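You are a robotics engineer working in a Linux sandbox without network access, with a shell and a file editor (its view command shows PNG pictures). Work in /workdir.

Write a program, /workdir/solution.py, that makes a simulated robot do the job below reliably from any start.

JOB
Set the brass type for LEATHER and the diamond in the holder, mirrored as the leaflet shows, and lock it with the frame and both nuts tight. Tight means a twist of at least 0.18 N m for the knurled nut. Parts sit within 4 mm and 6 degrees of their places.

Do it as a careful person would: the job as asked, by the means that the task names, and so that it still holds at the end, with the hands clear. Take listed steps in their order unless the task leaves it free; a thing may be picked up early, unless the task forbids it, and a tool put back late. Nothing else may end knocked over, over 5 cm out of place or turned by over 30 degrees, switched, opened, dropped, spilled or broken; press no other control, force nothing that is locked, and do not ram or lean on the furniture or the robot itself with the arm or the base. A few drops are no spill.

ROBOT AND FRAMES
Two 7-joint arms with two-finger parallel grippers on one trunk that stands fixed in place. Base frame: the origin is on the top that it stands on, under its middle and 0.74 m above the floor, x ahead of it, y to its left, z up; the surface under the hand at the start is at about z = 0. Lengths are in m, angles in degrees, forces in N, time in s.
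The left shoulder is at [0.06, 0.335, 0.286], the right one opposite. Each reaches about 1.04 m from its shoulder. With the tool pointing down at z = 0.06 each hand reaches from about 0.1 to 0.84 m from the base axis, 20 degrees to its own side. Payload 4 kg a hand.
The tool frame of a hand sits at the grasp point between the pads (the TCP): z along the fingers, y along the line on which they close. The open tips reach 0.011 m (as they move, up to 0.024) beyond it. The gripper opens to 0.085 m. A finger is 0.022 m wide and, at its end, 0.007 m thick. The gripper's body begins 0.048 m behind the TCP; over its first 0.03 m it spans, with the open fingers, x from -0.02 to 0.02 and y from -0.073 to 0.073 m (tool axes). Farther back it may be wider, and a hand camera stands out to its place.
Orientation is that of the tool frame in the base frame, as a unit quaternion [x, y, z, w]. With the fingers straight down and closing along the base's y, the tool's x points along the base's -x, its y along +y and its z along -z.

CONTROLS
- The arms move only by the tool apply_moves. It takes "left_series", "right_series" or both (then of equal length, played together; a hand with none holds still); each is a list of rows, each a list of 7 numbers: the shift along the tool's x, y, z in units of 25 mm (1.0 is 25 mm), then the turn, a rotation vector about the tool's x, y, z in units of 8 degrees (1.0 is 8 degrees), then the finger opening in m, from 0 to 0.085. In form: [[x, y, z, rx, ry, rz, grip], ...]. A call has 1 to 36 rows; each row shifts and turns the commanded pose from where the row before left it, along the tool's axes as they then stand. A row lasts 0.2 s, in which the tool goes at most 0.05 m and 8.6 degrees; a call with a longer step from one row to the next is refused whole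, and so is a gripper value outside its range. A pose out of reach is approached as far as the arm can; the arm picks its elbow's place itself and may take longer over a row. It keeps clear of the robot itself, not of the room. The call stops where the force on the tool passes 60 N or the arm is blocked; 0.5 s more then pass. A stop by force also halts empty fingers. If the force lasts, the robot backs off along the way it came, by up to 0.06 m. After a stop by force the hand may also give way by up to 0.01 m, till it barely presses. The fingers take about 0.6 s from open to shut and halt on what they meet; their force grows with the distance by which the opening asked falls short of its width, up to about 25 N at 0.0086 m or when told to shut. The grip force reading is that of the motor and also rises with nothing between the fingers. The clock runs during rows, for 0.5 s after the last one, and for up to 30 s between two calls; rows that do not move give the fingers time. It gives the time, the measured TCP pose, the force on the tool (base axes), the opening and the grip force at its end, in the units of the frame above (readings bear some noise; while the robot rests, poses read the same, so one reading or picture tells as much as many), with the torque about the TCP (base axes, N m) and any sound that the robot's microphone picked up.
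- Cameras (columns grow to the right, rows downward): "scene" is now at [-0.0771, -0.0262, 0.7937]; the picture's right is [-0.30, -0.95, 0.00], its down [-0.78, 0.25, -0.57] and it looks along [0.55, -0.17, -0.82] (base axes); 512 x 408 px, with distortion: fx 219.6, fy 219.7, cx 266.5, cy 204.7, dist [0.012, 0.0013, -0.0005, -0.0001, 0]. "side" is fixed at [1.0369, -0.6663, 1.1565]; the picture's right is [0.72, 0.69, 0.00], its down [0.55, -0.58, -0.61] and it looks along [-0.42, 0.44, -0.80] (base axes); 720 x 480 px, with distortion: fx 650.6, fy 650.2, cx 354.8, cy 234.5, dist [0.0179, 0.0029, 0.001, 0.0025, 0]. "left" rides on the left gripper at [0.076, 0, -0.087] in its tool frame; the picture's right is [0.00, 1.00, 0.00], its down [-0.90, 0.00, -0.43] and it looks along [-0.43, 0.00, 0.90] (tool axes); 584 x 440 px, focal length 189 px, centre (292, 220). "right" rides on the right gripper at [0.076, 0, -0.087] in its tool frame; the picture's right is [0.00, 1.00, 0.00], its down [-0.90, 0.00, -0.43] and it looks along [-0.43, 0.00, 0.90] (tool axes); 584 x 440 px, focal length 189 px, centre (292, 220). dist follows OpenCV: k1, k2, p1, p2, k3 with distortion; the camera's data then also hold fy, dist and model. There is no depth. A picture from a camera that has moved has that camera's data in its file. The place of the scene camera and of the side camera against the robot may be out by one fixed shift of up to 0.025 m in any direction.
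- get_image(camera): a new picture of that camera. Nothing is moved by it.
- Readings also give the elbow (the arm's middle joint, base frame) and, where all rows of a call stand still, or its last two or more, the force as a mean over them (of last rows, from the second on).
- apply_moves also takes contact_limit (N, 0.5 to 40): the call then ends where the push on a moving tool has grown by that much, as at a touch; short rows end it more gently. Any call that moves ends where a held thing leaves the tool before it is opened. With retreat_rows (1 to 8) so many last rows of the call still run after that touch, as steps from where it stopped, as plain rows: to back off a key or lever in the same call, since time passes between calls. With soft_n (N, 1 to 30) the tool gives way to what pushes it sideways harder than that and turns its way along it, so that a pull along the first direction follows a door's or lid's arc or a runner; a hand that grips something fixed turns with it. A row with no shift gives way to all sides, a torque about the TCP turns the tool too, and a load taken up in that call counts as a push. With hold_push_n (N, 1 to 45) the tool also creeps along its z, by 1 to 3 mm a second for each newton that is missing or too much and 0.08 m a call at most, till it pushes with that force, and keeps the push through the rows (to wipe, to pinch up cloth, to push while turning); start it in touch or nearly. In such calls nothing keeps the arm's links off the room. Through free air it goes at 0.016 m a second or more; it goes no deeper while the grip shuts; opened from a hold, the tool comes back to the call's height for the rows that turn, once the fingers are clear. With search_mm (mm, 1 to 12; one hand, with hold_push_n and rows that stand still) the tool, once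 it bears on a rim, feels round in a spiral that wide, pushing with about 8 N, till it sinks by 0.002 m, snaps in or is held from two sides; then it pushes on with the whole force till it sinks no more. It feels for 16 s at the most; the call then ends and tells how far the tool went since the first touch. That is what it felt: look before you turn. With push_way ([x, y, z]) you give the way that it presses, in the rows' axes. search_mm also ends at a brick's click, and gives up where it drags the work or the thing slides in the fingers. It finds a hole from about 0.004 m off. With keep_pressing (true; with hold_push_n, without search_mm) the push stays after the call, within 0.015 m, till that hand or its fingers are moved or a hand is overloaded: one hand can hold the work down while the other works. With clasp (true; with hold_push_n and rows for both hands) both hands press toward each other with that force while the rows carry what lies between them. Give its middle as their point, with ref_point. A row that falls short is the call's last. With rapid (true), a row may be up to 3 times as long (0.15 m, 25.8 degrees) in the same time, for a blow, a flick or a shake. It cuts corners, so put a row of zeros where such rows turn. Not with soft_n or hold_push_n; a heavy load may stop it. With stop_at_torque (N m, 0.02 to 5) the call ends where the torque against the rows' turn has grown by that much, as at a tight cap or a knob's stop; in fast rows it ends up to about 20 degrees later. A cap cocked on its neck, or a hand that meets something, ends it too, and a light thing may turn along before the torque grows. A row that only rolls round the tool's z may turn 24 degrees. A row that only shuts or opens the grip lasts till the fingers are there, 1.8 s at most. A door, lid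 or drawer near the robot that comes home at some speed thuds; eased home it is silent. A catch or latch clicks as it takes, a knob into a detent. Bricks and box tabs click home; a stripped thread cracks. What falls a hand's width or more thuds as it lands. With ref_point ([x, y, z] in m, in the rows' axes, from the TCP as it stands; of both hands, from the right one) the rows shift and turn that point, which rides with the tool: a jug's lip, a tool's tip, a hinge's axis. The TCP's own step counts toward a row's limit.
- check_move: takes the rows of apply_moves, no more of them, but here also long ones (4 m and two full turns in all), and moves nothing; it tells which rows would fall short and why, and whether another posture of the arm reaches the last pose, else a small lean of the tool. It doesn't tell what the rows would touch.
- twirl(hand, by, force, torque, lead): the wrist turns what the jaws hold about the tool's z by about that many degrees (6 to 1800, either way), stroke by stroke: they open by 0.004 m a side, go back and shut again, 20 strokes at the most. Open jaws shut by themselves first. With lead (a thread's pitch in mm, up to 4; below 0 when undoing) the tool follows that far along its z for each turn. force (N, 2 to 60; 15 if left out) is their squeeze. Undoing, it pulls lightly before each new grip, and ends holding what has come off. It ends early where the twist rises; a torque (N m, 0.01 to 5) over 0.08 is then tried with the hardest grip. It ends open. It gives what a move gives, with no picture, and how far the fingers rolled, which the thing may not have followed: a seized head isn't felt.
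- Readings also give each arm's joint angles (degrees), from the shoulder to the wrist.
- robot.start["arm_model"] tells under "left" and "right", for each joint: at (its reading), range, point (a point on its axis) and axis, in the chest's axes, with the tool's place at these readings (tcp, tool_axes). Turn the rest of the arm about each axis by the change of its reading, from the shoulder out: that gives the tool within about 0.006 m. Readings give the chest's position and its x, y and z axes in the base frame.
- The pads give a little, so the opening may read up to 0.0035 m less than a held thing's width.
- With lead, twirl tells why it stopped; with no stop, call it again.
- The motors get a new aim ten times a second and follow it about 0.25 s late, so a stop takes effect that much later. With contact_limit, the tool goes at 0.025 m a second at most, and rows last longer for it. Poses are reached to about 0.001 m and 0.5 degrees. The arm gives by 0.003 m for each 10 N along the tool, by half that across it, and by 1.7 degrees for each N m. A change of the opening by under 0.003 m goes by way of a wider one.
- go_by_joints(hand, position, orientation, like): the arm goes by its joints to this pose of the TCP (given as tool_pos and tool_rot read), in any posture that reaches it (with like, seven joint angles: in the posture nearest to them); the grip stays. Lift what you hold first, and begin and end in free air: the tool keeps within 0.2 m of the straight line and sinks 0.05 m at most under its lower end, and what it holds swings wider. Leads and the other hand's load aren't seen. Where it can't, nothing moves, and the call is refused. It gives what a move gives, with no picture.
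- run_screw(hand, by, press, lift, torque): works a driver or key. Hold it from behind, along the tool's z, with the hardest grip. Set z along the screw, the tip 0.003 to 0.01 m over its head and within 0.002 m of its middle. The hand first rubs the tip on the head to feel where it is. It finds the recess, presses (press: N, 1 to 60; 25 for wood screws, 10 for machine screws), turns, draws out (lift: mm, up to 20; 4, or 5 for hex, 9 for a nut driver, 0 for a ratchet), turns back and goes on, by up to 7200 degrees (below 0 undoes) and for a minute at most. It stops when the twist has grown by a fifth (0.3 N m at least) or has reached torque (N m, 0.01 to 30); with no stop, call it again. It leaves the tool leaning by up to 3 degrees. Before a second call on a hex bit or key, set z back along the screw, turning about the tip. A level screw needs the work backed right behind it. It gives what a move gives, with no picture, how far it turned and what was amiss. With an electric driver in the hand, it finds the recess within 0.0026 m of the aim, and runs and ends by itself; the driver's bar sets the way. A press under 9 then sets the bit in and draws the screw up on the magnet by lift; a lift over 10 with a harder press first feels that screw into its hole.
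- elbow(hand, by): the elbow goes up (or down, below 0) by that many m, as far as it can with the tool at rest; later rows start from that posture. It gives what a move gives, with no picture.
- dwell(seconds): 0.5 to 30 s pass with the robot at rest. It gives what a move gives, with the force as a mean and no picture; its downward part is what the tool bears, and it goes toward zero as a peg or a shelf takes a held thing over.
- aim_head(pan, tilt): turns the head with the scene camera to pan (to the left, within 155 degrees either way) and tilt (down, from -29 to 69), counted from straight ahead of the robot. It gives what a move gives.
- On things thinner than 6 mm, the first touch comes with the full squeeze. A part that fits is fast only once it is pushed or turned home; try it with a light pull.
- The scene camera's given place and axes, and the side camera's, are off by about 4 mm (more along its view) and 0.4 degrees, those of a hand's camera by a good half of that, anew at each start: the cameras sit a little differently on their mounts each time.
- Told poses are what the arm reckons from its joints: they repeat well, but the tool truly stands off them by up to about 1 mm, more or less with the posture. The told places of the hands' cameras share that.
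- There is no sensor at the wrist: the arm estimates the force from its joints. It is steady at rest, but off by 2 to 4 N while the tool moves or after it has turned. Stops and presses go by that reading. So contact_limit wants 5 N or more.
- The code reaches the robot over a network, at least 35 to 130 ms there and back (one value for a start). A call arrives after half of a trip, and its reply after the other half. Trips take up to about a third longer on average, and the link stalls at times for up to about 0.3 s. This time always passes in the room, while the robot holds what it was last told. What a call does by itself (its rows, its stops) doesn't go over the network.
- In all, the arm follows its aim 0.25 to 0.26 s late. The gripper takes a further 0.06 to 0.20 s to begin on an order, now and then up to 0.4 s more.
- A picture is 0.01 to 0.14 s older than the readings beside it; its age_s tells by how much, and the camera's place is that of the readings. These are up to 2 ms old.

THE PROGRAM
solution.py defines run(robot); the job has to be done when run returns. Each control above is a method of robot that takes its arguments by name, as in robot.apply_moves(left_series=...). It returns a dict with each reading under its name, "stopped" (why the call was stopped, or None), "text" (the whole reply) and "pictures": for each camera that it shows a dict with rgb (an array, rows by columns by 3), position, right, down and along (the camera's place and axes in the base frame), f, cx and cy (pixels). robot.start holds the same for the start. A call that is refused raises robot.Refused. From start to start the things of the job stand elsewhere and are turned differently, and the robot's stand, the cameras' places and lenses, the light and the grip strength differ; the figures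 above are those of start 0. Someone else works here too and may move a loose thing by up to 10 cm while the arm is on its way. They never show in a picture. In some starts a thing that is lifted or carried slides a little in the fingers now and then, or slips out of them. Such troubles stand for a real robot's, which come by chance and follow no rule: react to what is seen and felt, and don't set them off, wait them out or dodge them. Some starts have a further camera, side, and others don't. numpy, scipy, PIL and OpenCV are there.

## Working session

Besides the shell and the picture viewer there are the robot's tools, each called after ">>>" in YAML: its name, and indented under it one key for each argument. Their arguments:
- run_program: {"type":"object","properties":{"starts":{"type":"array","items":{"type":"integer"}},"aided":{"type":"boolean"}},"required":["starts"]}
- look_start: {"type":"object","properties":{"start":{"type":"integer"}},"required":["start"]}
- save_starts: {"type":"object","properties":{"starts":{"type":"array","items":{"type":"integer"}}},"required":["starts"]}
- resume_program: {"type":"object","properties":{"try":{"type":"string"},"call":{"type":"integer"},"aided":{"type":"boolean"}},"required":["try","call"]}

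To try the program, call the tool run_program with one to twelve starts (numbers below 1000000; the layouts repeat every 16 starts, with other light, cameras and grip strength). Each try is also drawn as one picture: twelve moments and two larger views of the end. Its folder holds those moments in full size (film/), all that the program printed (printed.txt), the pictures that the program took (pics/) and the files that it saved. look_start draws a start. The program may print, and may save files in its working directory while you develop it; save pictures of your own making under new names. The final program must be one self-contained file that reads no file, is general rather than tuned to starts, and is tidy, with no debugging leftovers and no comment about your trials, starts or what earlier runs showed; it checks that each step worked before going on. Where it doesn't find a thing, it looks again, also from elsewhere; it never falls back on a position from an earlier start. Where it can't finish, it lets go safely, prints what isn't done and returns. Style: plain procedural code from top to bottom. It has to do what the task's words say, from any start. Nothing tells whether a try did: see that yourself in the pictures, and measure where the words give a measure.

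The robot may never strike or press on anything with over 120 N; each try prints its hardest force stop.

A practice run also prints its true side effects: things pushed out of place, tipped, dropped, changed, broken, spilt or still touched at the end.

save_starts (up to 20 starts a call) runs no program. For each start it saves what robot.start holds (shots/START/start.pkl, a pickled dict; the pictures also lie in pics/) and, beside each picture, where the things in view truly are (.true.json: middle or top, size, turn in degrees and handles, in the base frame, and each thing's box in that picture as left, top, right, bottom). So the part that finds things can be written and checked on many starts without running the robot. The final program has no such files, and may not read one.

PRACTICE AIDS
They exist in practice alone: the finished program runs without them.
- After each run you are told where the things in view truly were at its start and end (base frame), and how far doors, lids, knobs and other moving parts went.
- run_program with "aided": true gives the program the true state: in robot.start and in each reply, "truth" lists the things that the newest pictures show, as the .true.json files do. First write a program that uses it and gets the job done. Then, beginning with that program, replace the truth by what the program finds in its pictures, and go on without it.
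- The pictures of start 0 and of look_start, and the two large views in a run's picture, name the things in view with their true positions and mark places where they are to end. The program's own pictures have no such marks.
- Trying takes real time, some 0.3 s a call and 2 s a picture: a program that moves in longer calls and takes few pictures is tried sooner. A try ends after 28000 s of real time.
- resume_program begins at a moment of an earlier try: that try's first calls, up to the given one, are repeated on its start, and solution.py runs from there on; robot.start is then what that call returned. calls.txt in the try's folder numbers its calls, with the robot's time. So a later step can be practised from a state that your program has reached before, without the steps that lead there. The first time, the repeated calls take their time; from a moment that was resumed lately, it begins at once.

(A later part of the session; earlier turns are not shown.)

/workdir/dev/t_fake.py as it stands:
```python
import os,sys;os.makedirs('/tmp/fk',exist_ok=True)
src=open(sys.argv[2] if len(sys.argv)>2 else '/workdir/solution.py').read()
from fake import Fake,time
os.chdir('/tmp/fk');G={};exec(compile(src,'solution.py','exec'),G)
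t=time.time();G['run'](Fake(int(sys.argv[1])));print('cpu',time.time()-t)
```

```bash
cd /workdir; cat src/70_grasps* src/80_handling*
```

```text
# ---------------------------------------------------------------- choosing how to take a part and where to put it

HOVER, PAD_HALF, FINGER_PLAY, BAR_PLAY = 0.055, 0.011, 0.018, 0.012
FRAME_BAR, BAR_MIDDLE = corners((-0.011, 0.011), (-0.0056, 0.0056), (-0.0025, 0.0025)), 0.0163
GRIP_MIDDLES = {"nut": 0.0055 * Z, "frame": 0 * Z}


def is_upright(part):
    return part.kind == "frame" or part.pose[1][2, 2] > 0.95


def part_line(part):
    """Points along the length of a part, in its own frame; those of a small part all lie at its middle."""
    return np.outer(np.linspace(-1, 1, 9), X) * 0.105 * (part.kind == "frame")


def make_grasp(part, axes, ends=(), turned=None, spare=0.002, along=0.0, bar=0):
    """The grasp of a part by a tool with given axes: the pads go deep, but spare some height above its underside.

    Ends are further limits for the pads, as (direction, distance) in the part's frame; turned is how the part
    will stand when put down; along shifts the grasp along the part's x; bar is the side of the frame's window
    on which alone it is held.
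    """
    inner, outline = part.pose[1].T @ axes, FRAME_BAR if bar else OUTLINES[part.kind]
    width, ends = np.ptp(outline @ inner[:, 1]), list(ends)
    opening = width + (BAR_PLAY if bar else FINGER_PLAY)
    if part.kind in TYPE_WIDTHS and abs(inner[1, 1]) > 0.9:
        width = BODY_DEPTH
        ends.append((-Z, 0.0035))
    for stance in [part.pose[1]] + ([] if turned is None else [turned]):
        down = -Z if part.kind == "frame" else -stance[2]
        ends.append((down, (outline @ down).max() - spare))
    tips = GRIP_MIDDLES.get(part.kind, 0.003 * Z) + 0.009 * inner[:, 2] + along * X
    for direction, distance in ends:
        tips = tips - direction * max(tips @ direction + PAD_HALF * abs(inner[:, 0] @ direction) - distance, 0)
    tool = tips + bar * BAR_MIDDLE * Y - tip_reach(width) * inner[:, 2], inner
    return SimpleNamespace(hold=inverse(tool), width=width, opening=opening, turned=turned)


def closing_yaws(part):
    """The tool's yaws at which the pads lie against a part's faces; for a lying part, those across its z come first."""
    axes = part.pose[1]
    if abs(axes[2, 2]) < 0.7:
        return np.degrees(np.arctan2(axes[1, 2], axes[0, 2])) + np.array([0, 180, 90, 270])
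    return yaw_of(axes) + np.arange(0, 360, 20 if part.kind == "nut" else 90)


def frame_grasps(part, shifts=(0,), bars=(0,), sides=(0, 4, -4, 8, -8)):
    """Grasps across the frame or one of its bars, each with its cost, at some distances from its middle."""
    grasps = []
    for yaw, lean, side, spare, along, bar in itertools.product((0, 180), (0, -15, 15, 25, 35, 42, 50), sides,
                                                                (-0.002, 0.0012), shifts, bars):
        axes = part.pose[1] @ turn(Z, yaw) @ turn(X, side) @ tool_down(0, lean)
        cost = abs(lean) / 40 + min((side / 5) ** 2, 3) + 40 * abs(along) + 500 * spare + 3 * abs(bar)
        grasps.append((cost, make_grasp(part, axes, spare=spare, along=along, bar=bar)))
    return grasps


def setting_grasps(part):
    """Grasps, each with its cost, with which an upright part can go straight to its seat."""
    if not is_upright(part):
        return []
    if part.kind == "frame":
        return frame_grasps(part)
    if part.kind == "nut":
        return [(0, make_grasp(part, tool_down(yaw), [(-Z, 0)])) for yaw in closing_yaws(part)]
    ends = [(-Z, 0.001), (X, TYPE_WIDTHS[part.kind] / 2 - 0.001)]
    return [(0, make_grasp(part, tool_down(yaw), ends)) for yaw in closing_yaws(part)[::2]]


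def turning_grasps(part):
    """Grasps with which a part that is not upright is turned toward upright, about the line between the pads."""
    if is_upright(part):
        return []
    grasps = []
    yaws = closing_yaws(part)[:2] if abs(part.pose[1][2, 2]) < 0.7 else closing_yaws(part)
    for yaw, share, low in itertools.product(yaws, (1.0, 0.9), (-40, -33, -26)):
        face = turn(Z, -yaw) @ part.pose[1][:, 2]
        tilt = np.degrees(np.arctan2(face[0], face[2]))
        for step in share * np.array([-90, 90] if abs(tilt) > 150 else [np.clip(tilt, -92, 92)]):
            lean, later = (low, low + step) if step > 0 else (low - step, low)
            turned = tool_down(yaw, later) @ tool_down(yaw, lean).T @ part.pose[1]
            grasps.append((20 * (1 - share), make_grasp(part, tool_down(yaw, lean), turned=turned)))
    return grasps


def moving_grasps(part):
    """Grasps with which a part is only moved to a handier place; the shallow ones keep above a board's edge."""
    if part.kind == "frame":
        return (frame_grasps(part, shifts=(0, -0.015, 0.015, -0.03, 0.03))
                + frame_grasps(part, bars=(1, -1), sides=(0, 8, -8, 15, -15, 22, -22)))
    return setting_grasps(part) + [
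            (abs(lean) / 30 + abs(side) / 5 + 400 * spare,
             make_grasp(part, turn(Z, yaw) @ turn(X, side) @ tool_down(0, lean), spare=spare))
            for yaw in closing_yaws(part) for lean in (0, 15, -15, -25, -35, 30, 40, 50, 60) for side in (0, 10, -10)
            for spare in ([0.002] if is_upright(part) else [0.002, 0.0095])]


def tool_for(pose, hold):
    return compose(pose, inverse(hold))


def above(tool, distance=HOVER):
    """A tool's pose drawn back from a grasp, halfway between upward and backward."""
    return shifted(tool, distance * unit(Z - tool[1][:, 2]))


def reach_for(job, hand, tool, opening, obstacles):
    """The (cost, joint angles) from which the open hand goes straight to a grasp, or None."""
    balls, way = hand_balls(opening), np.array([above(tool, share * HOVER)[0] for share in (0, 0.2, 0.5, 1)])
    gap = hand_gaps((way, tool[1]), balls, obstacles[1:]).min()
    if gap < 0.001 or place(tool, balls[:, :3])[:, 2].min() < 0 or hand_gaps(tool, balls[-5:], obstacles) < 0.004:
        return None
    found = best_posture(hand, joints_of(job, hand), [above(tool), tool], obstacles)
    return found and (found[0] + 1.5 * ramp(gap, 0.008, 0.001), found[1])


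def takeable(job, part, grasps, pose):
    """Those of the grasps that some hand can make with a part at a pose: (cost, hand, grasp, joint angles above it)."""
    found = []
    for hand in job.hands:
        obstacles = obstacles_for(job, hand, part)
        for cost, grasp in grasps:
            reach = reach_for(job, hand, tool_for(pose, grasp.hold), grasp.opening, obstacles)
            if reach:
                found.append((cost + reach[0] + 3 * (hand != job.hands[0]), hand, grasp, reach[1]))
    return sorted(found, key=lambda choice: choice[0])


def approaches(job, hand, now, grasp, goals, obstacles):
    """Those of some (cost, pose) to which a held part can be brought: (cost, pose, joint angles above it)."""
    found, balls = [], hand_balls(grasp.width)
    for cost, pose in goals:
        tool = tool_for(pose, grasp.hold)
        posture = best_posture(hand, now, [shifted(tool, HOVER * Z), tool], obstacles)
        if posture:
            way = np.linspace(now, posture[1], 12)
            gap = min(hand_gaps(arm_pose(hand, way)[2], balls, obstacles).min(), arm_gaps(hand, way, obstacles).min())
            cost += posture[0] + abs(posture[1][6]) / 100 + 10 * exposure(job, hand, way).max() + 3 * ramp(gap, 0.01, -0.05)
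            found.append((cost, pose, posture[1]))
    return sorted(found, key=lambda each: each[0])


def seat_goals(job, hand, kind, seat):
    """The poses in which a part may go into its seat; a type's pads have to keep off its neighbour."""
    yaws = {"nut": range(0, 360, 30), "frame": (0, 180)}.get(kind, (0,))
    return [(0, compose(job.holder_for[hand], changed(seat, [5], yaw))) for yaw in yaws]


def room_to_rest(job, part, grasp, pose, obstacles):
    """Whether a part at a pose, and the hand that lets go of it, are clear of all things, known or not."""
    things = obstacles[1:] + [rod(spot * [1, 1, 0], spot, 0.016) for spot in job.spots + job.dismissed]
    body, hand = np.c_[part_line(part), np.full(9, 0.05)], hand_balls(grasp.opening)
    return hand_gaps(pose, body, things) > 0 and hand_gaps(tool_for(pose, grasp.hold), hand, things) > 0.01


def resting_goals(job, part, grasp, obstacles):
    """Poses on the bare table near the holder in which a held part can be put down for a new grasp."""
    stance = np.eye(3) if is_upright(part) else part.pose[1] if grasp.turned is None else grasp.turned
    goals = []
    for x, y in itertools.product((0, -0.06, 0.06, -0.12, 0.12, -0.2), (-0.11, -0.16, -0.21, 0.1)):
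        if len(goals) < 60:
            middle = place(job.holder, (x, y, -(OUTLINES[part.kind] @ stance[2]).min()))
            poses = [(middle, turn(Z, yaw) @ stance) for yaw in range(0, 360, 30)]
            goals += [(2 * np.hypot(x, y), pose) for pose in poses if room_to_rest(job, part, grasp, pose, obstacles)]
    return goals


def ways_for(job, part, pose, grasps, seat):
    """Ways to take a part from a pose and bring it to its seat, or without one to the table; the best first."""
    ways = []
    for cost, hand, grasp, joints in takeable(job, part, grasps, pose)[:12]:
        obstacles = obstacles_for(job, hand, part)
        goals = seat_goals(job, hand, part.kind, seat) if seat else resting_goals(job, part, grasp, obstacles)
        ways += [SimpleNamespace(part=part, hand=hand, grasp=grasp, to_seat=bool(seat), start=joints, cost=cost + more,
                                 goal=goal, end=end)
                 for more, goal, end in approaches(job, hand, joints, grasp, goals, obstacles)[:1]]
    return sorted(ways, key=lambda way: way.cost)


def handy(job, part, pose):
    """Whether a part that is put down at a pose can go on from there: to a seat for its kind, or to be turned up."""
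    there = SimpleNamespace(kind=part.kind, pose=pose)
    if not is_upright(there):
        return len(takeable(job, part, turning_grasps(there), pose)) > 1
    seats = [seat for kind, seat in SEATS if kind == part.kind]
    return not seats or bool(ways_for(job, part, pose, setting_grasps(there), seats[-1]))


def plan(job, part, seat, skip):
    """How to take a part and where to bring it: to its seat if it has one, else upright, else to a handier place.

    So many of the best ways as skip says are passed over, as long as there are others.
    """
    ways = ways_for(job, part, part.pose, setting_grasps(part), seat) if seat else []
    for grasps_for in (turning_grasps, moving_grasps):
        if len(ways) <= skip:
            ways += ways_for(job, part, part.pose, grasps_for(part), None)
    return ways[skip % len(ways)] if ways else None


# ---------------------------------------------------------------- taking, carrying and setting a part

TOUCH, TIGHT = 9, 0.2
# How far above its seat a part is still clear of all, and how far above it the hand may be once it has gone in.
CLEAR_HEIGHTS = {**dict.fromkeys(TYPE_WIDTHS, 0.013), "frame": 0.024, "nut": 0.021}
SEATED_HEIGHTS = {**dict.fromkeys(TYPE_WIDTHS, 0.0045), "frame": 0.0055, "nut": 0.0105}


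def look_again(job, part, point, far=True):
    """Forget where a part was and look for it at a point, or if it may be far from there, all around it."""
    forget(job, [part])
    job.dismissed = [spot for spot in job.dismissed if np.linalg.norm(spot[:2] - point[:2]) > 0.12]
    views = look_down(job, point * [1, 1, 0], 0.3, spread=0.08) if far or part.kind == "frame" else []
    for view in views:
        note_spots(job, view)
    if part.kind == "frame":
        find_frame(job, views)
    elif not far:
        identify(job, point)
    identify_all(job)


def sighted(job, view, kind, pose, in_seat=False):
    """A part's pose as it shows in one view; None if it is not about there. In the line only a type's face shows."""
    if kind == "frame":
        seen, share = fit_outline([view], pose, ON_THE_LEVEL)
        if share < 0.7 or np.linalg.norm(seen[0] - pose[0]) > 0.01:
            return None
        return seen if on_holder(job, pose[0]) else fit_edges([view], seen, FRAME_EDGES, ON_THE_LEVEL, (2, 1.5))[0]
    patches, outline = [cut_out(hide_neighbours(job, view, pose[0]), pose[0])], float(not in_seat)
    if not patches[0]:
        return None
    seen = fit_looks(patches, kind, pose, SLIDING[:2] if kind == "nut" else SLIDING, 6, outline)
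    if badness(patches, kind, seen, outline) > (0.11 if in_seat else 0.3) or np.linalg.norm(seen[0] - pose[0]) > 0.007:
        return None
    return seen if pose[1][2, 2] > 0.9 else pose


def take(job, way):
    """Go to a part, make sure of its place, grip it and lift it; True if it hangs in the hand."""
    part, hand, grasp = way.part, way.hand, way.grasp
    set_grip(job, hand, grasp.opening)
    if not go(job, hand, way.start):
        return False
    pose = sighted(job, look(job, hand), part.kind, part.pose)
    if pose:
        part.pose, tool = pose, tool_for(pose, grasp.hold)
        glide(job, hand, above(tool, 0.03))
        if press_toward(job, hand, tool, 0.005) < 0.003:
            part.held = abs(set_grip(job, hand, 0) - grasp.width) < (0.003 if way.to_seat else 0.009)
        if not part.held:
            set_grip(job, hand, grasp.opening)
        glide(job, hand, above(tool), 0.01)
    if still_holds(job, hand, part):
        job.load[hand] = np.c_[place(grasp.hold, part_line(part)), np.full(9, 0.024)]
        return True
    if pose:
        glide(job, hand, above(tool))
    look_again(job, part, part.pose[0])
    return False


def still_holds(job, hand, part):
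    """Feel whether a part is still between the fingers."""
    if part.held and set_grip(job, hand, 0) < 0.006:
        print(f"The {NAMES[part.kind]} slipped out of the fingers.")
        part.held, job.load[hand] = False, NO_LOAD
    return part.held


def press_toward(job, hand, pose, step, beyond=0.0):
    """Move gently to a pose, or so far below it, until something bears the hand; gives how far from it the hand ends.

    The force reading is unsteady, so a touch counts only once the next try gets no further.
    """
    distance = np.inf
    for _ in range(4):
        free = glide(job, hand, shifted(pose, -beyond * Z), step, contact_limit=TOUCH)
        before, distance = distance, np.linalg.norm(tool_pose(job, hand)[0] - pose[0])
        if free or distance < 0.002 or distance > before - 0.001:
            break
    return distance


def let_go(job, hand, part, opening):
    set_grip(job, hand, opening)
    part.held, job.load[hand] = False, NO_LOAD
    glide(job, hand, shifted(job.aim[hand], HOVER * Z))


def put_down(job, hand, part, grasp, pose):
    """Put the held part down at a pose that it hangs over, and see how it has come to rest."""
    tool = tool_for(pose, grasp.hold)
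    if press_toward(job, hand, shifted(tool, 0.02 * Z), 0.01) < 0.003:
        press_toward(job, hand, tool, 0.002, beyond=0.005)
    let_go(job, hand, part, grasp.opening)
    look_again(job, part, pose[0], far=False)


def free_below(job, hand, part, grasp, pose):
    """Look whether the place that the held part hangs over is still free."""
    view = look(job, hand)
    view["free"] &= ~hull_mask(view, [place(compose(view["tool"], grasp.hold), OUTLINES[part.kind])], 10)
    note_spots(job, view)
    return room_to_rest(job, part, grasp, pose, obstacles_for(job, hand))


def put_aside(job, hand, part, grasp):
    """Bring the held part to a free place on the table and say so; else put it straight down, or look for it."""
    for _ in range(3):
        if still_holds(job, hand, part):
            obstacles = obstacles_for(job, hand)
            goals = resting_goals(job, part, grasp, obstacles)
            ends = approaches(job, hand, joints_of(job, hand), grasp, goals, obstacles)
            end = next((end for end in ends[:24] if handy(job, part, end[1])), ends and ends[0])
            if (end and travel(job, hand, end[2]) and still_holds(job, hand, part)
                    and free_below(job, hand, part, grasp, end[1])):
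                put_down(job, hand, part, grasp, end[1])
                return True
    if still_holds(job, hand, part):
        hanging = compose(job.aim[hand], grasp.hold)
        put_down(job, hand, part, grasp, shifted(hanging, -place(hanging, OUTLINES[part.kind])[:, 2].min() * Z))
    else:
        look_again(job, part, (part.pose[0] + 3 * tool_pose(job, hand)[0]) / 4)
    return False


def insert(job, hand, part, tool):
    """Lower the held part into its seat, feeling for the way in; True if it went in, else it is lifted again.

    A type comes down beside its place and slides up to its neighbour.
    """
    clear, seated, along = CLEAR_HEIGHTS[part.kind], SEATED_HEIGHTS[part.kind], job.holder[1][:, 0]
    aside = -0.005 * along * (part.kind in TYPE_WIDTHS)

    def height():
        return tool_pose(job, hand)[0][2] - tool[0][2]

    glide(job, hand, shifted(tool, aside + (clear + 0.02) * Z))
    if press_toward(job, hand, shifted(tool, aside + clear * Z), 0.005) < 0.003 and still_holds(job, hand, part):
        press_toward(job, hand, shifted(tool, clear * Z), 0.003)
        press_toward(job, hand, tool, 0.002, beyond=0.004)
        for _ in range(3):
            if height() > seated and still_holds(job, hand, part):
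                reply = job.robot.apply_moves(**{hand + "_series": [[0] * 7] * 2}, hold_push_n=10, search_mm=4,
                                              push_way=(-job.aim[hand][1][2]).tolist())
                take_reading(job, hand, reply, None)
                if aside.any() and height() < seated:
                    press_toward(job, hand, shifted(job.aim[hand], along * (along @ (tool[0] - job.aim[hand][0]))), 0.002)
        in_line = not aside.any() or abs(along @ (tool_pose(job, hand)[0] - tool[0])) < 0.003
        if height() < seated and in_line and still_holds(job, hand, part):
            return True
    glide(job, hand, shifted(job.aim[hand], (HOVER - height()) * Z), 0.005)
    return False


def tighten(job, hand):
    """Run the nut in the hand down its stud; True once it has gone down and then twice withstood the twist.

    At the end it is twisted as hard as the pads can.
    """
    rolled = stops = 0
    for _ in range(8):
        if rolled < 3200 and (stops < 2 or rolled < 1400):
            take_reading(job, hand, job.robot.twirl(hand=hand, by=720, lead=1, torque=TIGHT), None)
            rolled += job.reading["fingers rolled"]
            stops = stops + 1 if "torque asked" in (job.reading["stopped"] or "") else 0
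    for _ in range(2):
        if take_reading(job, hand, job.robot.twirl(hand=hand, by=30, torque=2 * TIGHT), None):
            break
    return stops >= 2 and rolled >= 1400


def leave_in_seat(job, hand, part, grasp, pose):
    """Let go of a part that has gone into its seat, a nut once it is tight; True if it stays there."""
    tight = part.tight = part.kind == "nut" and tighten(job, hand)
    let_go(job, hand, part, grasp.width + 0.012)
    part.pose = pose
    seen = pose if tight else sighted(job, look(job, hand), part.kind, pose, in_seat=True)
    if not seen or not sits_in(part.kind, seen, pose):
        look_again(job, part, pose[0], far=False)
        return False
    part.pose = seen
    return True


def bring(job, way):
    """One go at taking a part to its seat, or to where it can be gripped better; True if it got there."""
    part, hand, grasp = way.part, way.hand, way.grasp
    if not take(job, way):
        return False
    if (way.to_seat and travel(job, hand, way.end) and still_holds(job, hand, part)
            and insert(job, hand, part, tool_for(way.goal, grasp.hold))):
        return leave_in_seat(job, hand, part, grasp, way.goal)
    return put_aside(job, hand, part, grasp) and not way.to_seat
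```

```bash
cd /workdir; cat src/90_main*; cat dev/hook.py; cat dev/chaos.py; cat build.sh; cat sub.py
```

```text
# ---------------------------------------------------------------- the job

def start_job(robot):
    job = SimpleNamespace(robot=robot, reading=robot.start, parts=[], spots=[], dismissed=[], overview=[], surveys=0,
                          boards=[], table={}, holder_for={}, parking=None, load=dict.fromkeys(HANDS, NO_LOAD),
                          grip=dict.fromkeys(HANDS, WIDE_OPEN), camera_error=dict.fromkeys(HANDS, np.zeros(6)))
    job.aim = {hand: tool_pose(job, hand) for hand in HANDS}
    return job


def find_room(job):
    """Find the holder and the leaflet, turning the head if the first pictures do not show them; True if found."""
    pictures = [(name, job.robot.start["pictures"][name]) for name in ("scene", "left", "right")]
    views = []
    for pan in (0, 35, -35, 70, -70, None):
        for name, picture in pictures:
            views.append(make_view(picture))
            if name in HANDS:
                fingers = [place(job.aim[name], hull) for hull in hand_hulls(WIDE_OPEN)]
                views[-1]["free"] = ~hull_mask(views[-1], fingers, 7)
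            views[-1]["table"] = table_colour(views[-1], table_colour(views[-1]))
        found = find_holder_and_leaflet(views)
        if found:
            job.holder, job.leaflet = found
            job.room = room_obstacles(*found)
            job.parking = {hand: parking_posture(hand, job.room) for hand in HANDS}
            job.hands = sorted(HANDS, key=lambda hand: local(job.holder, SHOULDERS[hand])[1])
            return True
        if pan is not None:
            job.reading = job.robot.aim_head(pan=pan, tilt=55)
            pictures = [("scene", job.robot.get_image(camera="scene")["pictures"]["scene"])]
    return False


def prepare(job):
    """Find the fixed things and make the hands' cameras ready; True if at least one hand can work."""
    if not find_room(job):
        return False
    for hand in job.hands[::-1]:
        if calibrate(job, hand):
            job.holder = job.holder_for[hand]
            job.room = room_obstacles(job.holder, job.leaflet)
    job.hands = [hand for hand in job.hands if hand in job.holder_for]
    return bool(job.hands)


def seated(job):
    """The parts that are in their seats, in the order of setting and up to the first gap."""
    done = []
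    for kind, seat in SEATS:
        sitting = [part for part in job.parts if part.kind == kind
                   and any(sits_in(kind, part.pose, compose(holder, seat)) for holder in job.holder_for.values())]
        if not sitting:
            break
        done.append(sitting[0])
    return done


def loose(job):
    done = seated(job)
    return [part for part in job.parts if not any(part is other for other in done)]


def search(job, afresh):
    """Look over the table for the parts that are not known yet, or afresh for all that are not set."""
    if afresh:
        forget(job, loose(job))
    survey(job)
    if all(part.kind != "frame" for part in job.parts):
        find_frame(job, job.overview)
    identify_all(job)


def check_line(job):
    """Look whether the types still stand in their seats, and identify whatever else lies on the holder."""
    done = seated(job)
    if 0 < len(done) <= len(LINE) and not any(part.kind == "frame" for part in strays(job)):
        views = look_down(job, job.holder[0], 0.21, spread=0.05)
        forget(job, [part for part in done
                     if views and not any(sighted(job, view, part.kind, part.pose, in_seat=True) for view in views)])
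        job.dismissed = [spot for spot in job.dismissed if not on_holder(job, spot)]
        for view in views:
            note_spots(job, view)
        identify_all(job)


def strays(job):
    """The parts that lie on the holder out of their seats or their turn, in the order in which they can be cleared."""
    found = [part for part in loose(job) if any(on_holder(job, point) for point in place(part.pose, part_line(part)))]
    return sorted(found, key=lambda part: (part.kind != "frame", local(job.holder, part.pose[0])[0]))


def candidates(job, kind):
    """The loose parts of a kind, the surest first; failing an upright type, the lying ones nearest to its width."""
    sure = [part for part in loose(job) if part.kind == kind and (is_upright(part) or kind not in TYPE_WIDTHS)]
    if sure or kind not in TYPE_WIDTHS:
        return sorted(sure, key=lambda part: part.doubt)
    lying = [part for part in loose(job) if part.kind in TYPE_WIDTHS and not is_upright(part)]
    return sorted(lying, key=lambda part: abs(TYPE_WIDTHS[part.kind] - TYPE_WIDTHS[kind]))


def next_way(job, skip):
    """What to take next and how: a stray on the holder, the part for the next seat, or one that hems these in."""
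    kind, seat = SEATS[len(seated(job))]
    astray = strays(job)
    wanted = astray or candidates(job, kind)
    tasks = [(part, seat if part.kind == kind and len(astray) < 2 else None) for part in wanted]
    tasks += [(other, None) for part in wanted for other in loose(job)
              if other is not part and np.linalg.norm(place(part.pose, part_line(part)) - other.pose[0], axis=1).min() < 0.05]
    return next((way for task in tasks if (way := plan(job, *task, skip))), None)


def work(job):
    """Fill the seats in their order, for as long as that makes headway."""
    most = goes = failures = searches = 0
    while most < len(SEATS) and goes < 20 and searches < 4:
        way = next_way(job, failures // 2)
        if way:
            failures = 0 if bring(job, way) else failures + 1
            if failures or way.to_seat and len(seated(job)) == len(LINE):
                check_line(job)
        else:
            search(job, afresh=searches > 0)
        goes, searches = goes + 1, searches + (not way)
        if len(seated(job)) > most:
            most, goes, failures, searches = len(seated(job)), 0, 0, 0


def run(robot):
    job = start_job(robot)
    if not prepare(job):
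        print("Nothing is done: the holder and the leaflet were not found.")
        return
    work(job)
    for hand in job.hands:
        park(job, hand)
    done = seated(job)
    missing = ["setting the " + NAMES[kind] for kind, _ in SEATS[len(done):]]
    missing += ["tightening a nut" for part in done if part.kind == "nut" and not part.tight]
    print("Not done: " + ", ".join(missing) if missing else "Done: the type is set and locked.")


import pickle as _pickle, time as _time, builtins as _b, traceback as _tb
np.set_printoptions(precision=3,suppress=True,linewidth=200)
_LOG=open('log.txt','w');_S=SimpleNamespace(job=None,n=0,truth={},depth=0)
def _f(x):
    if isinstance(x,(float,np.floating)): return '0' if abs(x)<1e-6 else f'{x:.3g}' if abs(x)<100 else f'{x:.0f}'
    if isinstance(x,np.ndarray): return '['+' '.join(_f(float(v)) for v in x.ravel())+']'
    if isinstance(x,(list,tuple)): return '('+' '.join(_f(v) for v in x)+')'
    return str(x)
def log(*a):
    _LOG.write(f"{_S.job.reading['time_s'] if _S.job else 0:.0f} "+' '.join(_f(x) for x in a)+'\n');_LOG.flush()
def print(*a):
    log('PRINT',*a)
    if 'done' in str(a[0]).lower(): _b.print(*a)
def rel(a,b):
    d=compose(inverse(a),b);return np.r_[d[0]*1000,Rotation.from_matrix(d[1]).as_rotvec(degrees=True)].round(1)
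def kind_of(n):
    return n.split()[1].upper() if n.startswith('letter') else {'diamond type':'D','knurled nut':'nut','locking frame':'frame'}.get(n,n)
def mm(p): return (np.asarray(p)*1000).round(1)
def near_truth(p):
    c=[t for t in _S.truth if kind_of(t['name']) in OUTLINES and 'centre' in t]
    if not c: return ''
    t=min(c,key=lambda t:np.linalg.norm(t['centre']-p));return (kind_of(t['name']),'off',mm(t['centre']-p),t['yaw'],t.get('tilt'))
class _Robot:
    def __init__(s,r): s.r=r;s.start=r.start;s.Refused=r.Refused
    def __getattr__(s,name):
        def call(**k):
            try: r=getattr(s.r,name)(**k)
            except s.Refused as e: log('refused',name,str(e)[:150]);raise
            _S.n+=1
            if name=='get_image': _S.truth=r.get('truth',[]);_S.pic=r['pictures']
            elif r.get('stopped') and 'contact_limit' not in k and name!='twirl' and 'search_mm' not in k: log('STOPPED',r['time_s'],name,r['stopped'][:70],[mm(r[h+'_tool_pos']) for h in HANDS])
            if 'search_mm' in k: log('SEARCH',[l for l in r['text'].split('\n') if not l.startswith(('left','right','chest','head','time'))][:2])
            if name=='twirl': log('twirl',k['by'],k.get('torque'),r.get('fingers rolled'),str(r['stopped'])[:40])
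            if 'sound' in r or 'heard' in r.get('text',''): log('SOUND',[l for l in r['text'].split('\n') if 'sound' in l or 'heard' in l])
            return r
        return call
def _wrap(name,after):
    f=globals()[name]
    def g(*a,**k):
        t=_time.process_time();r=f(*a,**k);after(r,_time.process_time()-t,*a,**k);return r
    globals()[name]=g
_sj=start_job
def start_job(robot):
    _S.job=_sj(_Robot(robot));return _S.job
def _saw(v,dt,job,hand,opening=None):
    v['n']=_S.n;p=dict(_S.pic[hand]);p['rgb']=cv2.imencode('.png',p['rgb'],[cv2.IMWRITE_PNG_COMPRESSION,1])[1]
    _pickle.dump(dict(pic=p,hand=hand,err=job.camera_error[hand],width=opening or job.reading[hand+'_width'],table=v['table'],truth=_S.truth),open(f'w{_S.n:04d}.pkl','wb'))
_wrap('look',_saw)
_wrap('fit_camera',lambda r,dt,views,h:log('fit_camera',len(views),rel(h,r[0]),r[1],r[2],'cpu',dt))
_wrap('survey',lambda r,dt,job:log('survey',[v['n'] for v in job.overview],[mm(s[:2]).round() for s in job.spots]))
_wrap('recognise',lambda r,dt,views,p,*a:log('recognise',[v['n'] for v in views],mm(p),[(x[1],round(float(x[0]),3),x[3],round(yaw_of(x[2][1])),round(x[2][1][2,2],1)) for x in r[:3]],near_truth(r[0][2][0] if r else p),'cpu',dt))
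_wrap('find_frame',lambda r,dt,job,v:log('find_frame',_S.n,[(mm(p.pose[0]),yaw_of(p.pose[1]),p.doubt,near_truth(p.pose[0])) for p in job.parts if p.kind=='frame'],'cpu',dt))
_wrap('travel',lambda r,dt,job,hand,goal:r or log('TRAVEL FAILED',hand,joints_of(job,hand),goal))
_wrap('look_down',lambda r,dt,job,p,*a,**k:r or log('NO VIEW',mm(p)))
def _before(name,before):
    f=globals()[name]
    def g(*a,**k):
        before(*a,**k);return f(*a,**k)
    globals()[name]=g
def _lean(R): return round(float(np.degrees(np.arcsin(R[2,0]))))
_wrap('plan',lambda w,dt,job,part,seat,skip:log('== plan',part.kind,mm(part.pose[0]),'skip',skip,w and (w.hand,'seat' if w.to_seat else 'turn' if w.grasp.turned is not None else 'move','lean',_lean(tool_for(part.pose,w.grasp.hold)[1]),'to',mm(w.goal[0])),'cpu',dt))
_wrap('badness',lambda r,dt,*a:setattr(_S,'bad',r))
_wrap('fit_edges',lambda r,dt,*a:setattr(_S,'bad',r[1]))
_wrap('sighted',lambda r,dt,job,view,kind,pose,in_seat=False:log('sighted',view['n'],kind,'seat' if in_seat else '',rel(pose,r) if r else 'NONE',_S.bad,near_truth((r or pose)[0])))
_wrap('take',lambda r,dt,job,way:r or log('TAKE FAILED'))
_wrap('press_toward',lambda r,dt,job,hand,tool,step,beyond=0:(beyond or r>.002) and log('press',mm(tool_pose(job,hand)[0]-tool[0]),beyond,'stop' if job.reading['stopped'] else '',job.reading[hand+'_wrist_force'],'w',job.reading[hand+'_width']*1000,job.reading[hand+'_finger_force']))
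_wrap('insert',lambda r,dt,job,hand,part,tool:log('insert','ok' if r else 'FAILED',mm(tool_pose(job,hand)[0]-tool[0])))
_wrap('free_below',lambda r,dt,job,*a:r or log('NOT FREE',_S.n,[mm(s) for s in job.spots]))
_before('check_line',lambda job:log('check_line',len(seated(job))))
_before('search',lambda job,afresh:log('search',afresh))
_wrap('bring',lambda r,dt,job,way:r or log('BRING FAILED'))
_before('look_again',lambda job,part,p,far=True:log('LOOK AGAIN' if far else 'look at',part.kind,mm(p)))
def _tight(r,dt,job,hand):
    look(job,hand);log('tighten' if r else 'NOT TIGHT',near_truth(tool_pose(job,hand)[0]-0.024*Z))
_wrap('tighten',_tight)
_wrap('fit_frame',lambda r,dt,V,*a:log('fit_frame',[v['n'] for v in V],a,mm(r[0][0]),yaw_of(r[0][1]),'tilt',np.degrees(np.arccos(min(r[0][1][2,2],1))),r[1],near_truth(r[0][0]),'cpu',dt))
_wrap('prepare',lambda r,dt,job:r and log('holder',mm(job.holder[0]),yaw_of(job.holder[1]),job.hands))
_run=run
def run(robot):
    try: _run(robot)
    except Exception: log(_tb.format_exc());raise
    log('end cpu',_time.process_time(),'calls',_S.n)


_CH=SimpleNamespace(rng=None,n={'type':0,'frame':0,'nut':0})
_P={'type':(0.0,3),'frame':(1.0,3),'nut':(0.6,2)}
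_travel=travel
def travel(job,hand,goal):
    held=[p for p in job.parts if p.held]
    if _CH.rng is None: _CH.rng=np.random.default_rng(int(abs(job.holder[0][0])*1e9)%100000)
    if held and len(job.load[hand]):
        k=held[0].kind if held[0].kind in ('frame','nut') else 'type';r=_CH.rng
        if r.random()<_P[k][0] and _CH.n[k]<_P[k][1]:
            _CH.n[k]+=1;ph=r.choice(['start','mid','end'],p=[.05,.6,.35] if k=='frame' else [.1,.15,.75])
            route=find_route(job,hand,goal) or []
            if ph=='end':
                _travel(job,hand,goal)
                if r.random()<.6: glide(job,hand,shifted(job.aim[hand],np.r_[r.normal(0,.008,2),0]))
            if ph=='mid' and route:
                q=joints_of(job,hand);swing(job,hand,q+(route[0]-q)*r.uniform(.3,.97))
            set_grip(job,hand,job.reading[hand+'_width']+.02);job.robot.dwell(seconds=1.0);set_grip(job,hand,0)
            log('CHAOS drop',held[0].kind,ph,mm(tool_pose(job,hand)[0]))
            return False
    return _travel(job,hand,goal)
#!/bin/bash
# usage: build.sh [dev files...]   (no args: the final program)
cd /workdir
cat src/*.py "$@" > solution.py
python3 -m py_compile solution.py && wc -l solution.py
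def sub(f,a,b,n=1):
    f=f if '/' in f else [x for x in __import__('glob').glob('/workdir/src/*.py') if f in x][0]
    s=open(f).read();assert a in s,(f,a);open(f,'w').write(s.replace(a,b,n))
def cut(f,a,b,new):
    "replace from a up to (not including) b"
    f=f if '/' in f else [x for x in __import__('glob').glob('/workdir/src/*.py') if f in x][0]
    s=open(f).read();i=s.index(a);j=s.index(b,i+1) if b else len(s);open(f,'w').write(s[:i]+new+s[j:])
```

```bash
cd /workdir; cat dev/env.py; echo ------; cat dev/t_rec.py; echo -----; cat dev/recs.py; echo ----; cat py ft.sh; ls runs; du -sh runs; df -h . | tail -1
```

```text
import sys,glob,pickle,os,time
sys.path.insert(0,'/workdir');sys.path.insert(0,'/workdir/dev')
from PIL import Image
for _f in sorted(glob.glob('/workdir/src/*.py')): exec(compile(open(_f).read(),_f,'exec'))
np.set_printoptions(precision=3,suppress=True,linewidth=170)
def pic(f):
    r=pickle.load(open(f,'rb'));return list(r['pictures'].values())[0]
def start_views(s):
    st=pickle.load(open(f'/workdir/shots/{s}/start.pkl','rb'));V={}
    for k,p in st['pictures'].items():
        v=make_view(p)
        if k in HANDS:
            tool=np.array(st[k+'_tool_pos']),Rotation.from_quat(st[k+'_tool_rot']).as_matrix()
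            v['free']=~hull_mask(v,[place(tool,c) for c in hand_hulls(0.085)],7)
        v['table']=table_colour(v,table_colour(v));V[k]=v
    return st,V
def save(im,f='/tmp/m0.png'): Image.fromarray(np.clip(im,0,255).astype(np.uint8)).save(f)
def grid(ims,n):
    ims=list(ims)+[np.zeros_like(ims[0])]*(-len(ims)%n)
    return np.vstack([np.hstack(ims[i:i+n]) for i in range(0,len(ims),n)])
ERR0=np.array([2.21,.71,-1.65,-0.025,.225,.04])
def ortho(v,pose,w,h,res):
    u=(np.arange(w)-(w-1)/2)*res;t=-(np.arange(h)-(h-1)/2)*res
    P=place(pose,np.stack(np.meshgrid(u,t,[0.]),-1)[:,:,0]);uv=project(v,P).astype(np.float32)
    return cv2.remap(v['rgb'],uv[...,0],uv[...,1],cv2.INTER_CUBIC)

def hview(f,err=np.zeros(6),w=0.085):
    r=pickle.load(open(f,'rb'));k,p=list(r['pictures'].items())[0];v=make_view(p,err)
    if 'reading' in r: w=r['reading'][k+'_width'];v['reading']=r['reading']
    v['tool']=compose(v['told'],inverse(CAMERA_MOUNT))
    v['free']=~hull_mask(v,[place(v['tool'],c) for c in hand_hulls(w)],6 if not np.any(err) else 2)
    v['table']=table_colour(v,table_colour(v));return v
def dots(v,pix,k=2,im=None,col=(255,0,0)):
    if im is None: im=cv2.resize(v['rgb'],None,fx=k,fy=k,interpolation=cv2.INTER_CUBIC)
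    for u,w in (np.asarray(pix).reshape(-1,2)+.5)*k:
        if 0<=u<im.shape[1] and 0<=w<im.shape[0]: im[int(w),int(u)]=col
    return im
def rview(f,width=None):
    r=pickle.load(open(f,'rb'));k,p=list(r['pictures'].items())[0];v=make_view(p,r['err']);v['reading']=r['reading'];v['truth']=r.get('truth');v['hand']=k
    v['tool']=compose(v['told'],inverse(CAMERA_MOUNT))
    v['free']=~hull_mask(v,[place(v['tool'],c) for c in hand_hulls(width or r['reading'][k+'_width'])],2)
    v['table']=table_colour(v,table_colour(v));return v
def crop(v,x0=252,x1=332,y0=215,y1=305,k=3): return cv2.resize(v['rgb'][y0:y1,x0:x1][::-1,::-1],None,fx=k,fy=k,interpolation=cv2.INTER_CUBIC)
def wview(run,n):
    r=pickle.load(open(glob.glob(f'/workdir/runs/{run}*/w{n:04d}.pkl')[0],'rb'));p=dict(r['pic']);p['rgb']=cv2.imdecode(p['rgb'],1)
    v=make_view(p,r['err']);v['tool']=compose(v['told'],inverse(CAMERA_MOUNT));v['truth']=r['truth'];v['hand']=r['hand'];v['n']=n;v['width']=r['width']
    v['free']=~hull_mask(v,[place(v['tool'],c) for c in hand_hulls(r['width'])],2 if r['err'].any() else 7);v['table']=r['table'];return v
def zoom(v,p,r=0.03,n=160,img=None):
    c=project(v,np.array(p));s=np.abs(project(v,np.array(p)+r*np.eye(3))-c).max()
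    M=np.array([[2*s/n,0,c[0]-s],[0,2*s/n,c[1]-s]]);return cv2.warpAffine(v['rgb'] if img is None else img,M,(n,n),flags=cv2.INTER_CUBIC|cv2.WARP_INVERSE_MAP)[::-1,::-1]
import re
def cases(runs):
    out=[]
    for f in sorted(sum([glob.glob(f'/workdir/runs/{r}*/log.txt') for r in runs],[])):
        run=f.split('/')[-2]
        for l in open(f):
            m=re.match(r'\d+ recognise \(([\d ]+)()\) \[(\S+) (\S+) (\S+)\]',l)
            if m:
                V=[wview(run,int(n)) for n in m[1].split()];p=np.array([float(m[i]) for i in (3,4,5)])/1000
                T=[t for v in V for t in v['truth'] if 'centre' in t and kind_of(t['name']) in SHAPES and np.linalg.norm(t['centre'][:2]-p[:2])<0.025]
                out.append((run,V,p,T[0] if T else None))
    return out
def kind_of(n):
    return n.split()[1].upper() if n.startswith('letter') else {'diamond type':'D','knurled nut':'nut','locking frame':'frame'}.get(n,n)
def frame_cases(runs):
    out=[]
    for f in sorted(sum([glob.glob(f'/workdir/runs/{r}*/log.txt') for r in runs],[])):
        run=f.split('/')[-2]
        for l in open(f):
            if ' holder [' in l:
                h=re.search(r'holder \[(\S+) (\S+) \S+\] (\S+)',l);H=flat_pose(float(h[1])/1000,float(h[2])/1000,0,float(h[3]))
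            m=re.match(r'\d+ fit_frame \(([\d ]+)\) \((\S+) (\S+) (\S+)\)',l)
            if m: out.append((run,[int(n) for n in m[1].split()],[float(m[i]) for i in (2,3,4)],H))
    return out
def frame_truth(V):
    T=[t for v in V for t in v['truth'] if t['name']=='locking frame']
    return T[0] if T else None
------
import sys,re,glob,time
exec(open('/workdir/dev/env.py').read())
from multiprocessing import Pool
def todo(runs):
    out=[]
    for f in sorted(sum([glob.glob(f'/workdir/runs/{r}*/log.txt') for r in runs],[])):
        for l in open(f):
            m=re.match(r'\d+ recognise \(([\d ]+)()\) \[(\S+) (\S+) (\S+)\]',l)
            if m: out.append((f.split('/')[-2],[int(n) for n in m[1].split()],np.array([float(m[i]) for i in (3,4,5)])/1000,open(f).read()))
    return out
def one(c):
    run,ns,p,txt=c;V=[wview(run,n) for n in ns]
    m=re.search(r'holder \[(\S+) (\S+) \S+\] (\S+)',txt)
    on=m and (np.abs(local(flat_pose(float(m[1])/1000,float(m[2])/1000,0,float(m[3])),p)[:2])<[.145,.05]).all()
    if on and 'H' not in os.environ: return None
    t0=time.process_time();R=recognise(V,p,HOLDER_FLOORS if on else (0.0,BOARD_TOP));dt=time.process_time()-t0
    q=R[0][2][0] if R and R[0][0]<HOPELESS else p
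    T=[t for t in V[-1]['truth'] if 'centre' in t and kind_of(t['name']) in SHAPES and np.linalg.norm(t['centre'][:2]-q[:2])<0.03]
    T=min(T,key=lambda t:np.linalg.norm(t['centre']-q)) if T else None
    desc=f"{run} {ns} {[(r[1],round(float(r[0]),3),r[3],round(yaw_of(r[2][1])),round(float(r[2][1][2,2]),1)) for r in R[:3]]}"
    if T is None: return ('none',R[0][0] if R else 9,dt,desc,bool(R) and R[0][0]<HOPELESS)
    k=kind_of(T['name']);tilt=T.get('tilt') or 0
    if not R: return ('miss',9,dt,desc+k,True)
    d,kind,pose,_=R[0];off=np.abs(T['centre']-pose[0]).max()*1000
    mt=np.degrees(np.arccos(np.clip(pose[1][2,2],-1,1)))
    same=(kind==k if tilt<20 or k=='nut' else kind!='nut')
    tiltok=abs(mt-tilt)<22 or abs(180-mt-tilt)<22 and k!='nut' and tilt>20
    cls='nut' if k=='nut' else 'up' if tilt<20 else 'lying'
    rival=[r[0] for r in R if (r[1]!=kind if cls!='lying' else r[1]=='nut' or r[2][1][2,2]>.9) or cls=='nut' and abs(r[2][1][2,2]-pose[1][2,2])>.5]
    mar=min(rival,default=1)-d
    return (cls,d,dt,desc+f" truth {k} tilt {tilt} off {off:.1f} margin {mar:.2f}",not(same and tiltok and off<3.5 and d<0.16 and mar>0.02))
C=todo(sys.argv[1:])
with Pool(2) as P: out=[o for o in P.map(one,C,4) if o]
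for o in out:
    if o[4]: print(o[0],o[3])
for c in ('up','nut','lying','none'):
    d=[o[1] for o in out if o[0]==c]
    if d: print(c,len(d),np.percentile(d,[0,50,90,99,100]),'cpu',np.mean([o[2] for o in out if o[0]==c]))
-----
import sys,re,glob
n=0
for f in sorted(sum([glob.glob(f'/workdir/runs/{r}*/log.txt') for r in sys.argv[1:]],[])):
    for l in open(f):
        m=re.match(r'(\d+) recognise \(([\d ]+)\) \[(.*?)\] \((\((\w+) (\S+) (\S+) (\S+) (\S+)\))?(.*)\) \((\w+) off \[(.*?)\] (\S+) (\S+)\)',l)
        if not m: continue
        n+=1
        if not m[4]: print(f.split('/')[-2],l[:150].strip());continue
        off=max(abs(float(x)) for x in m[12].split());tilt=float(m[14]) if m[14]!='None' else 0
        lying=tilt>20 and m[11]!='nut'
        ok=(m[5]==m[11] or lying and m[5]!='nut' and float(m[9])<.9) and off<3 and float(m[6])<0.15
        if not ok: print(f.split('/')[-2],re.sub(r' cpu.*','',l.strip())[:200])
print(n)
----
#!/bin/bash
# run stdin (or a file) with dev/env.py loaded
cd /workdir/dev; (echo "from env import *"; cat "$@") > _t.py; OMP_NUM_THREADS=1 python3 _t.py
#!/bin/bash
# fake test: ft.sh devfile starts...
cd /workdir; cat src/*.py dev/hook.py dev/$1.py > /tmp/s_$1.py; f=/tmp/s_$1.py; shift; cd dev; echo "$@" | tr ' ' '\n' | OMP_NUM_THREADS=1 xargs -P2 -I{} sh -c 'echo {} $(python3 t_fake.py {} '$f' 2>&1 | tail -4 | cut -c1-200)'
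002_start10
003_start0
004_start0
005_start0
006_start0
006_start13
006_start14
006_start3
007_start0
007_start13
009_start0
010_start0
011_start0
012_start0
013_start0
014_start0
015_start0
016_start17
016_start20
016_start21
016_start22
016_start23
016_start25
016_start26
016_start27
017_start32
017_start33
017_start34
017_start35
017_start36
017_start37
017_start38
017_start39
018_start33
019_start39
020_start36
021_start40
021_start41
021_start42
021_start43
021_start44
021_start45
021_start46
021_start47
021_start50
021_start53
022_start56
022_start57
022_start58
022_start59
022_start60
022_start61
022_start62
022_start63
023_start64
023_start65
023_start66
023_start67
023_start68
023_start69
023_start70
023_start71
023_start72
023_start74
5.0G	runs
/dev/vda        252G  6.5G   75G   8% /
```

```bash
cd /workdir; grep -n -A60 "CHAOS drop nut" runs/023_start71/log.txt | cut -c1-260 | head -120
```

```text
199:900 CHAOS drop nut end [395 -41.9 127]
200-901 PRINT The nut slipped out of the fingers.
201-901 LOOK AGAIN nut [450 -67 98.1]
202-915 recognise (595 597 599) [388 -30 36] ((nut 0.137 0.048 26 0.4) (nut 0.139 0.048 53 0) (nut 0.148 0.048 49 0.4)) (nut off [1.4 -2.9 -5.1] -71 0) cpu 3.26
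203-915 BRING FAILED
204-915 check_line 9
205-915 == plan nut [394 -39.1 60.1] skip 0 (right turn lean -26 to [500 57.9 11.5]) cpu 3.08
206-925 sighted 602 nut  [0 0 0 0 0 0] 0.172 (nut off [1.4 -2.9 -5.1] -71 0)
207-929 STOPPED 930 apply_moves stopped in row 5 (right hand): the held thing left the tool; the comma ([613 15.4 853] [404 -54.7 106])
208-931 PRINT The nut slipped out of the fingers.
209-932 LOOK AGAIN nut [394 -39.1 60.1]
210-947 recognise (617 619 621) [399 -33.3 36] ((nut 0.132 0.048 -36 0.4) (nut 0.136 0.048 1 0) (nut 0.144 0.048 -119 0)) (nut off [-1.9 -2.5 -6.1] -81 0) cpu 3.38
211-947 TAKE FAILED
212-947 BRING FAILED
213-947 check_line 9
214-947 == plan nut [397 -39.5 60.1] skip 1 (left turn lean -26 to [440 -152 11.5]) cpu 2.8
215-964 sighted 627 nut  [0 0 0 0 0 0] 0.152 (nut off [-1.9 -2.5 -6.1] -81 0)
216-968 STOPPED 970 apply_moves stopped in row 5 (left hand): the force on the tool passed its limit a ([390 -49.1 82.7] [699 -335 854])
217-971 STOPPED 974 go_by_joints stopped (left hand): the held thing left the tool; the commanded pose  ([391 -44.3 113] [699 -335 854])
218-974 TRAVEL FAILED left [61.9 44.7 -0.9 83.2 26 66.4 50.6] [60.2 42 0 113 -48.1 -21.4 27.7]
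219-974 PRINT The nut slipped out of the fingers.
220-974 LOOK AGAIN nut [393 -43.2 100]
221-995 recognise (646 648 650) [390 -34.3 36] ((nut 0.131 0.048 26 0.4) (nut 0.133 0.048 45 0.4) (nut 0.158 0.048 -60 0)) (nut off [1.3 -2.8 -6.1] -81 0) cpu 3.28
222-995 BRING FAILED
223-995 check_line 9
224-995 == plan nut [394 -39.2 60.1] skip 1 (right turn lean -33 to [500 -152 11.5]) cpu 3.11
225-1005 sighted 653 nut  [0 0 0 0 0 0] 0.172 (nut off [1.3 -2.8 -6.1] -81 0)
226-1010 STOPPED 1011 apply_moves stopped in row 4 (right hand): the force on the tool passed its limit  ([613 15.1 852] [400 -52.2 81])
227-1012 STOPPED 1016 go_by_joints stopped (right hand): the arm was blocked; the commanded pose is now t ([614 15.7 852] [398 -45.5 79.9])
228-1016 TRAVEL FAILED right [30.9 38.2 7.4 104 -33.7 49 -44.2] [45.2 38.1 0 114 -117 -39.1 46]
229:1020 CHAOS drop nut end [397 -44.5 79.3]
230-1021 STOPPED 1024 go_by_joints stopped (right hand): the arm was blocked; the commanded pose is now t ([613 15.4 852] [395 -41.7 79.3])
231-1024 TRAVEL FAILED right [43 38.3 16.4 102 -28.7 50.6 -43.4] [45.2 38.1 0 114 -117 -39.1 46]
232-1025 STOPPED 1027 go_by_joints stopped (right hand): the arm was blocked; the commanded pose is now t ([614 16.3 852] [393 -39.5 79.2])
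233-1027 TRAVEL FAILED right [52 39.4 23.1 99.9 -25 52.4 -40.5] [45.2 38.1 0 114 -117 -39.1 46]
234-1030 press [0.3 -0.4 24.2] 0 stop (-0.8 -0.6 1.3) w 25.2 33.3
235-1033 look at nut [388 -38.2 14.2]
236-1041 recognise (675 677 679) [388 -38.2 14.2] ((nut 0.202 0.037 10 0) (nut 0.203 0.037 111 0) (nut 0.208 0.037 11 1)) (nut off [0.6 -0.9 5.2] -40 0) cpu 7.1
237-1054 recognise (681 683 685) [422 -19.6 36] () (D off [16.8 -22.4 0] -1 0) cpu 0.0357
238-1054 BRING FAILED
239-1054 check_line 9
240-1054 == plan nut [394 -41.1 49.8] skip 2 (right turn lean -40 to [500 57.9 11.5]) cpu 3.25
241-1063 sighted 688 nut  NONE 0.147 (nut off [0.6 -0.9 5.2] -40 0)
242-1063 LOOK AGAIN nut [394 -41.1 49.8]
243-1079 recognise (697 699 701) [399 -32.6 36] ((nut 0.137 0.048 -35 0.4) (nut 0.144 0.048 0 0) (nut 0.148 0.048 -119 0)) (nut off [-1.8 -2.9 -5.1] -40 0) cpu 3.53
244-1079 TAKE FAILED
245-1079 BRING FAILED
246-1079 check_line 9
247-1079 == plan nut [397 -39.1 60.1] skip 2 (right turn lean -26 to [500 -152 11.5]) cpu 2.96
248-1091 sighted 704 nut  [0 0 0 0 0 0] 0.139 (nut off [-1.8 -2.9 -5.1] -40 0)
249-1098 refused go_by_joints it found no way there; nothing moved
250-1098 refused go_by_joints it found no way there; nothing moved
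251-1104 refused go_by_joints it found no way there; nothing moved
252-1115 press [-0.6 0.6 -0.6] 0.005 stop (-0.3 1 2.9) w 26 34.1
253-1117 look at nut [500 -152 11.5]
254-1131 recognise (725 727 729) [500 -152 11.5] ((nut 0.086 0 -122 0) (nut 0.127 0 -135 0) (D 0.144 0 -152 -1)) (nut off [-0.5 0.7 0.2] 58 90) cpu 2.05
255-1131 == plan nut [645 98.7 11.5] skip 0 (left seat lean 0 to [394 -43.2 48]) cpu 0.835
256-1146 sighted 734 nut  [-0.3 -0.7 0 0 0 0] 0.0921 (nut off [-0.6 1 0.5] -107 0)
257-1163 press [0.9 0.9 11.2] 0.004 stop (0.7 -1.2 0.6) w 25.2 33.9
258-1163 SEARCH (the left tool went since the first touch: [-0.0001, 0.0001, -0.0008] stops so far: 5, the hardest at 60 N)
259-1181 insert ok [0.6 0.9 10.4]
260-1181 twirl 720 0.2 720 None
261-1230 twirl 720 0.2 720 None
262-1288 twirl 720 0.2 720 None
263-1347 twirl 720 0.2 12 the twist at the wrist rose to the torqu
264-1367 twirl 720 0.2 1 the twist at the wrist rose to the torqu
265-1379 twirl 30 0.4 30 None
266-1385 tighten (nut off [-0.2 0.2 -4.7] -155 0)
267-1387 == plan nut [500 -155 12.8] skip 0 (right turn lean -26 to [500 -202 11.5]) cpu 1.17
268-1398 sighted 765 nut  [0 0 0 0 0 0] 0.0738 (nut off [-0.5 0.7 0.2] 58 90)
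269-1409 refused go_by_joints it found no way there; nothing moved
270-1422 press [0.2 -0.2 -1.2] 0.005  (-2.8 -1.1 6.3) w 25.2 33.9
271-1424 look at nut [500 -202 11.5]
272-1439 recognise (786 788 790) [500 -202 11.5] ((nut 0.053 0 -7 1) (nut 0.125 0 84 0) (D 0.129 0 -180 -1)) (nut off [-0.1 -0.2 0.5] -17 0) cpu 1.91
273-1439 == plan nut [501 -202 11.5] skip 0 (right seat lean 0 to [606 -41.9 48]) cpu 0.819
274-1445 sighted 793 nut  [-0.3 0 0 0 0 0] 0.0725 (nut off [0.2 -0.3 0.5] -17 0)
275-1463 press [0.6 0.5 11.2] 0.004 stop (0.3 0.1 -0.5) w 25.2 33.7
276-1464 SEARCH (the right tool went since the first touch: [-0.0015, -0.0006, -0.0006] stops so far: 5, the hardest at 60 N)
277-1471 insert ok [-1.2 -0.3 5.9]
278-1471 twirl 720 0.2 720 None
279-1530 twirl 720 0.2 720 None
280-1590 twirl 720 0.2 720 None
281-1649 twirl 720 0.2 2 the twist at the wrist rose to the torqu
282-1661 twirl 720 0.2 2 the twist at the wrist rose to the torqu
283-1672 twirl 30 0.4 1 the twist at the wrist rose to the torqu
284-1684 twirl 30 0.4 30 None
285-1697 tighten (nut off [0.6 0.3 -0.1] 18 0)
286-1705 PRINT Done: the type is set and locked.
287-1705 end cpu 137 calls 821
```

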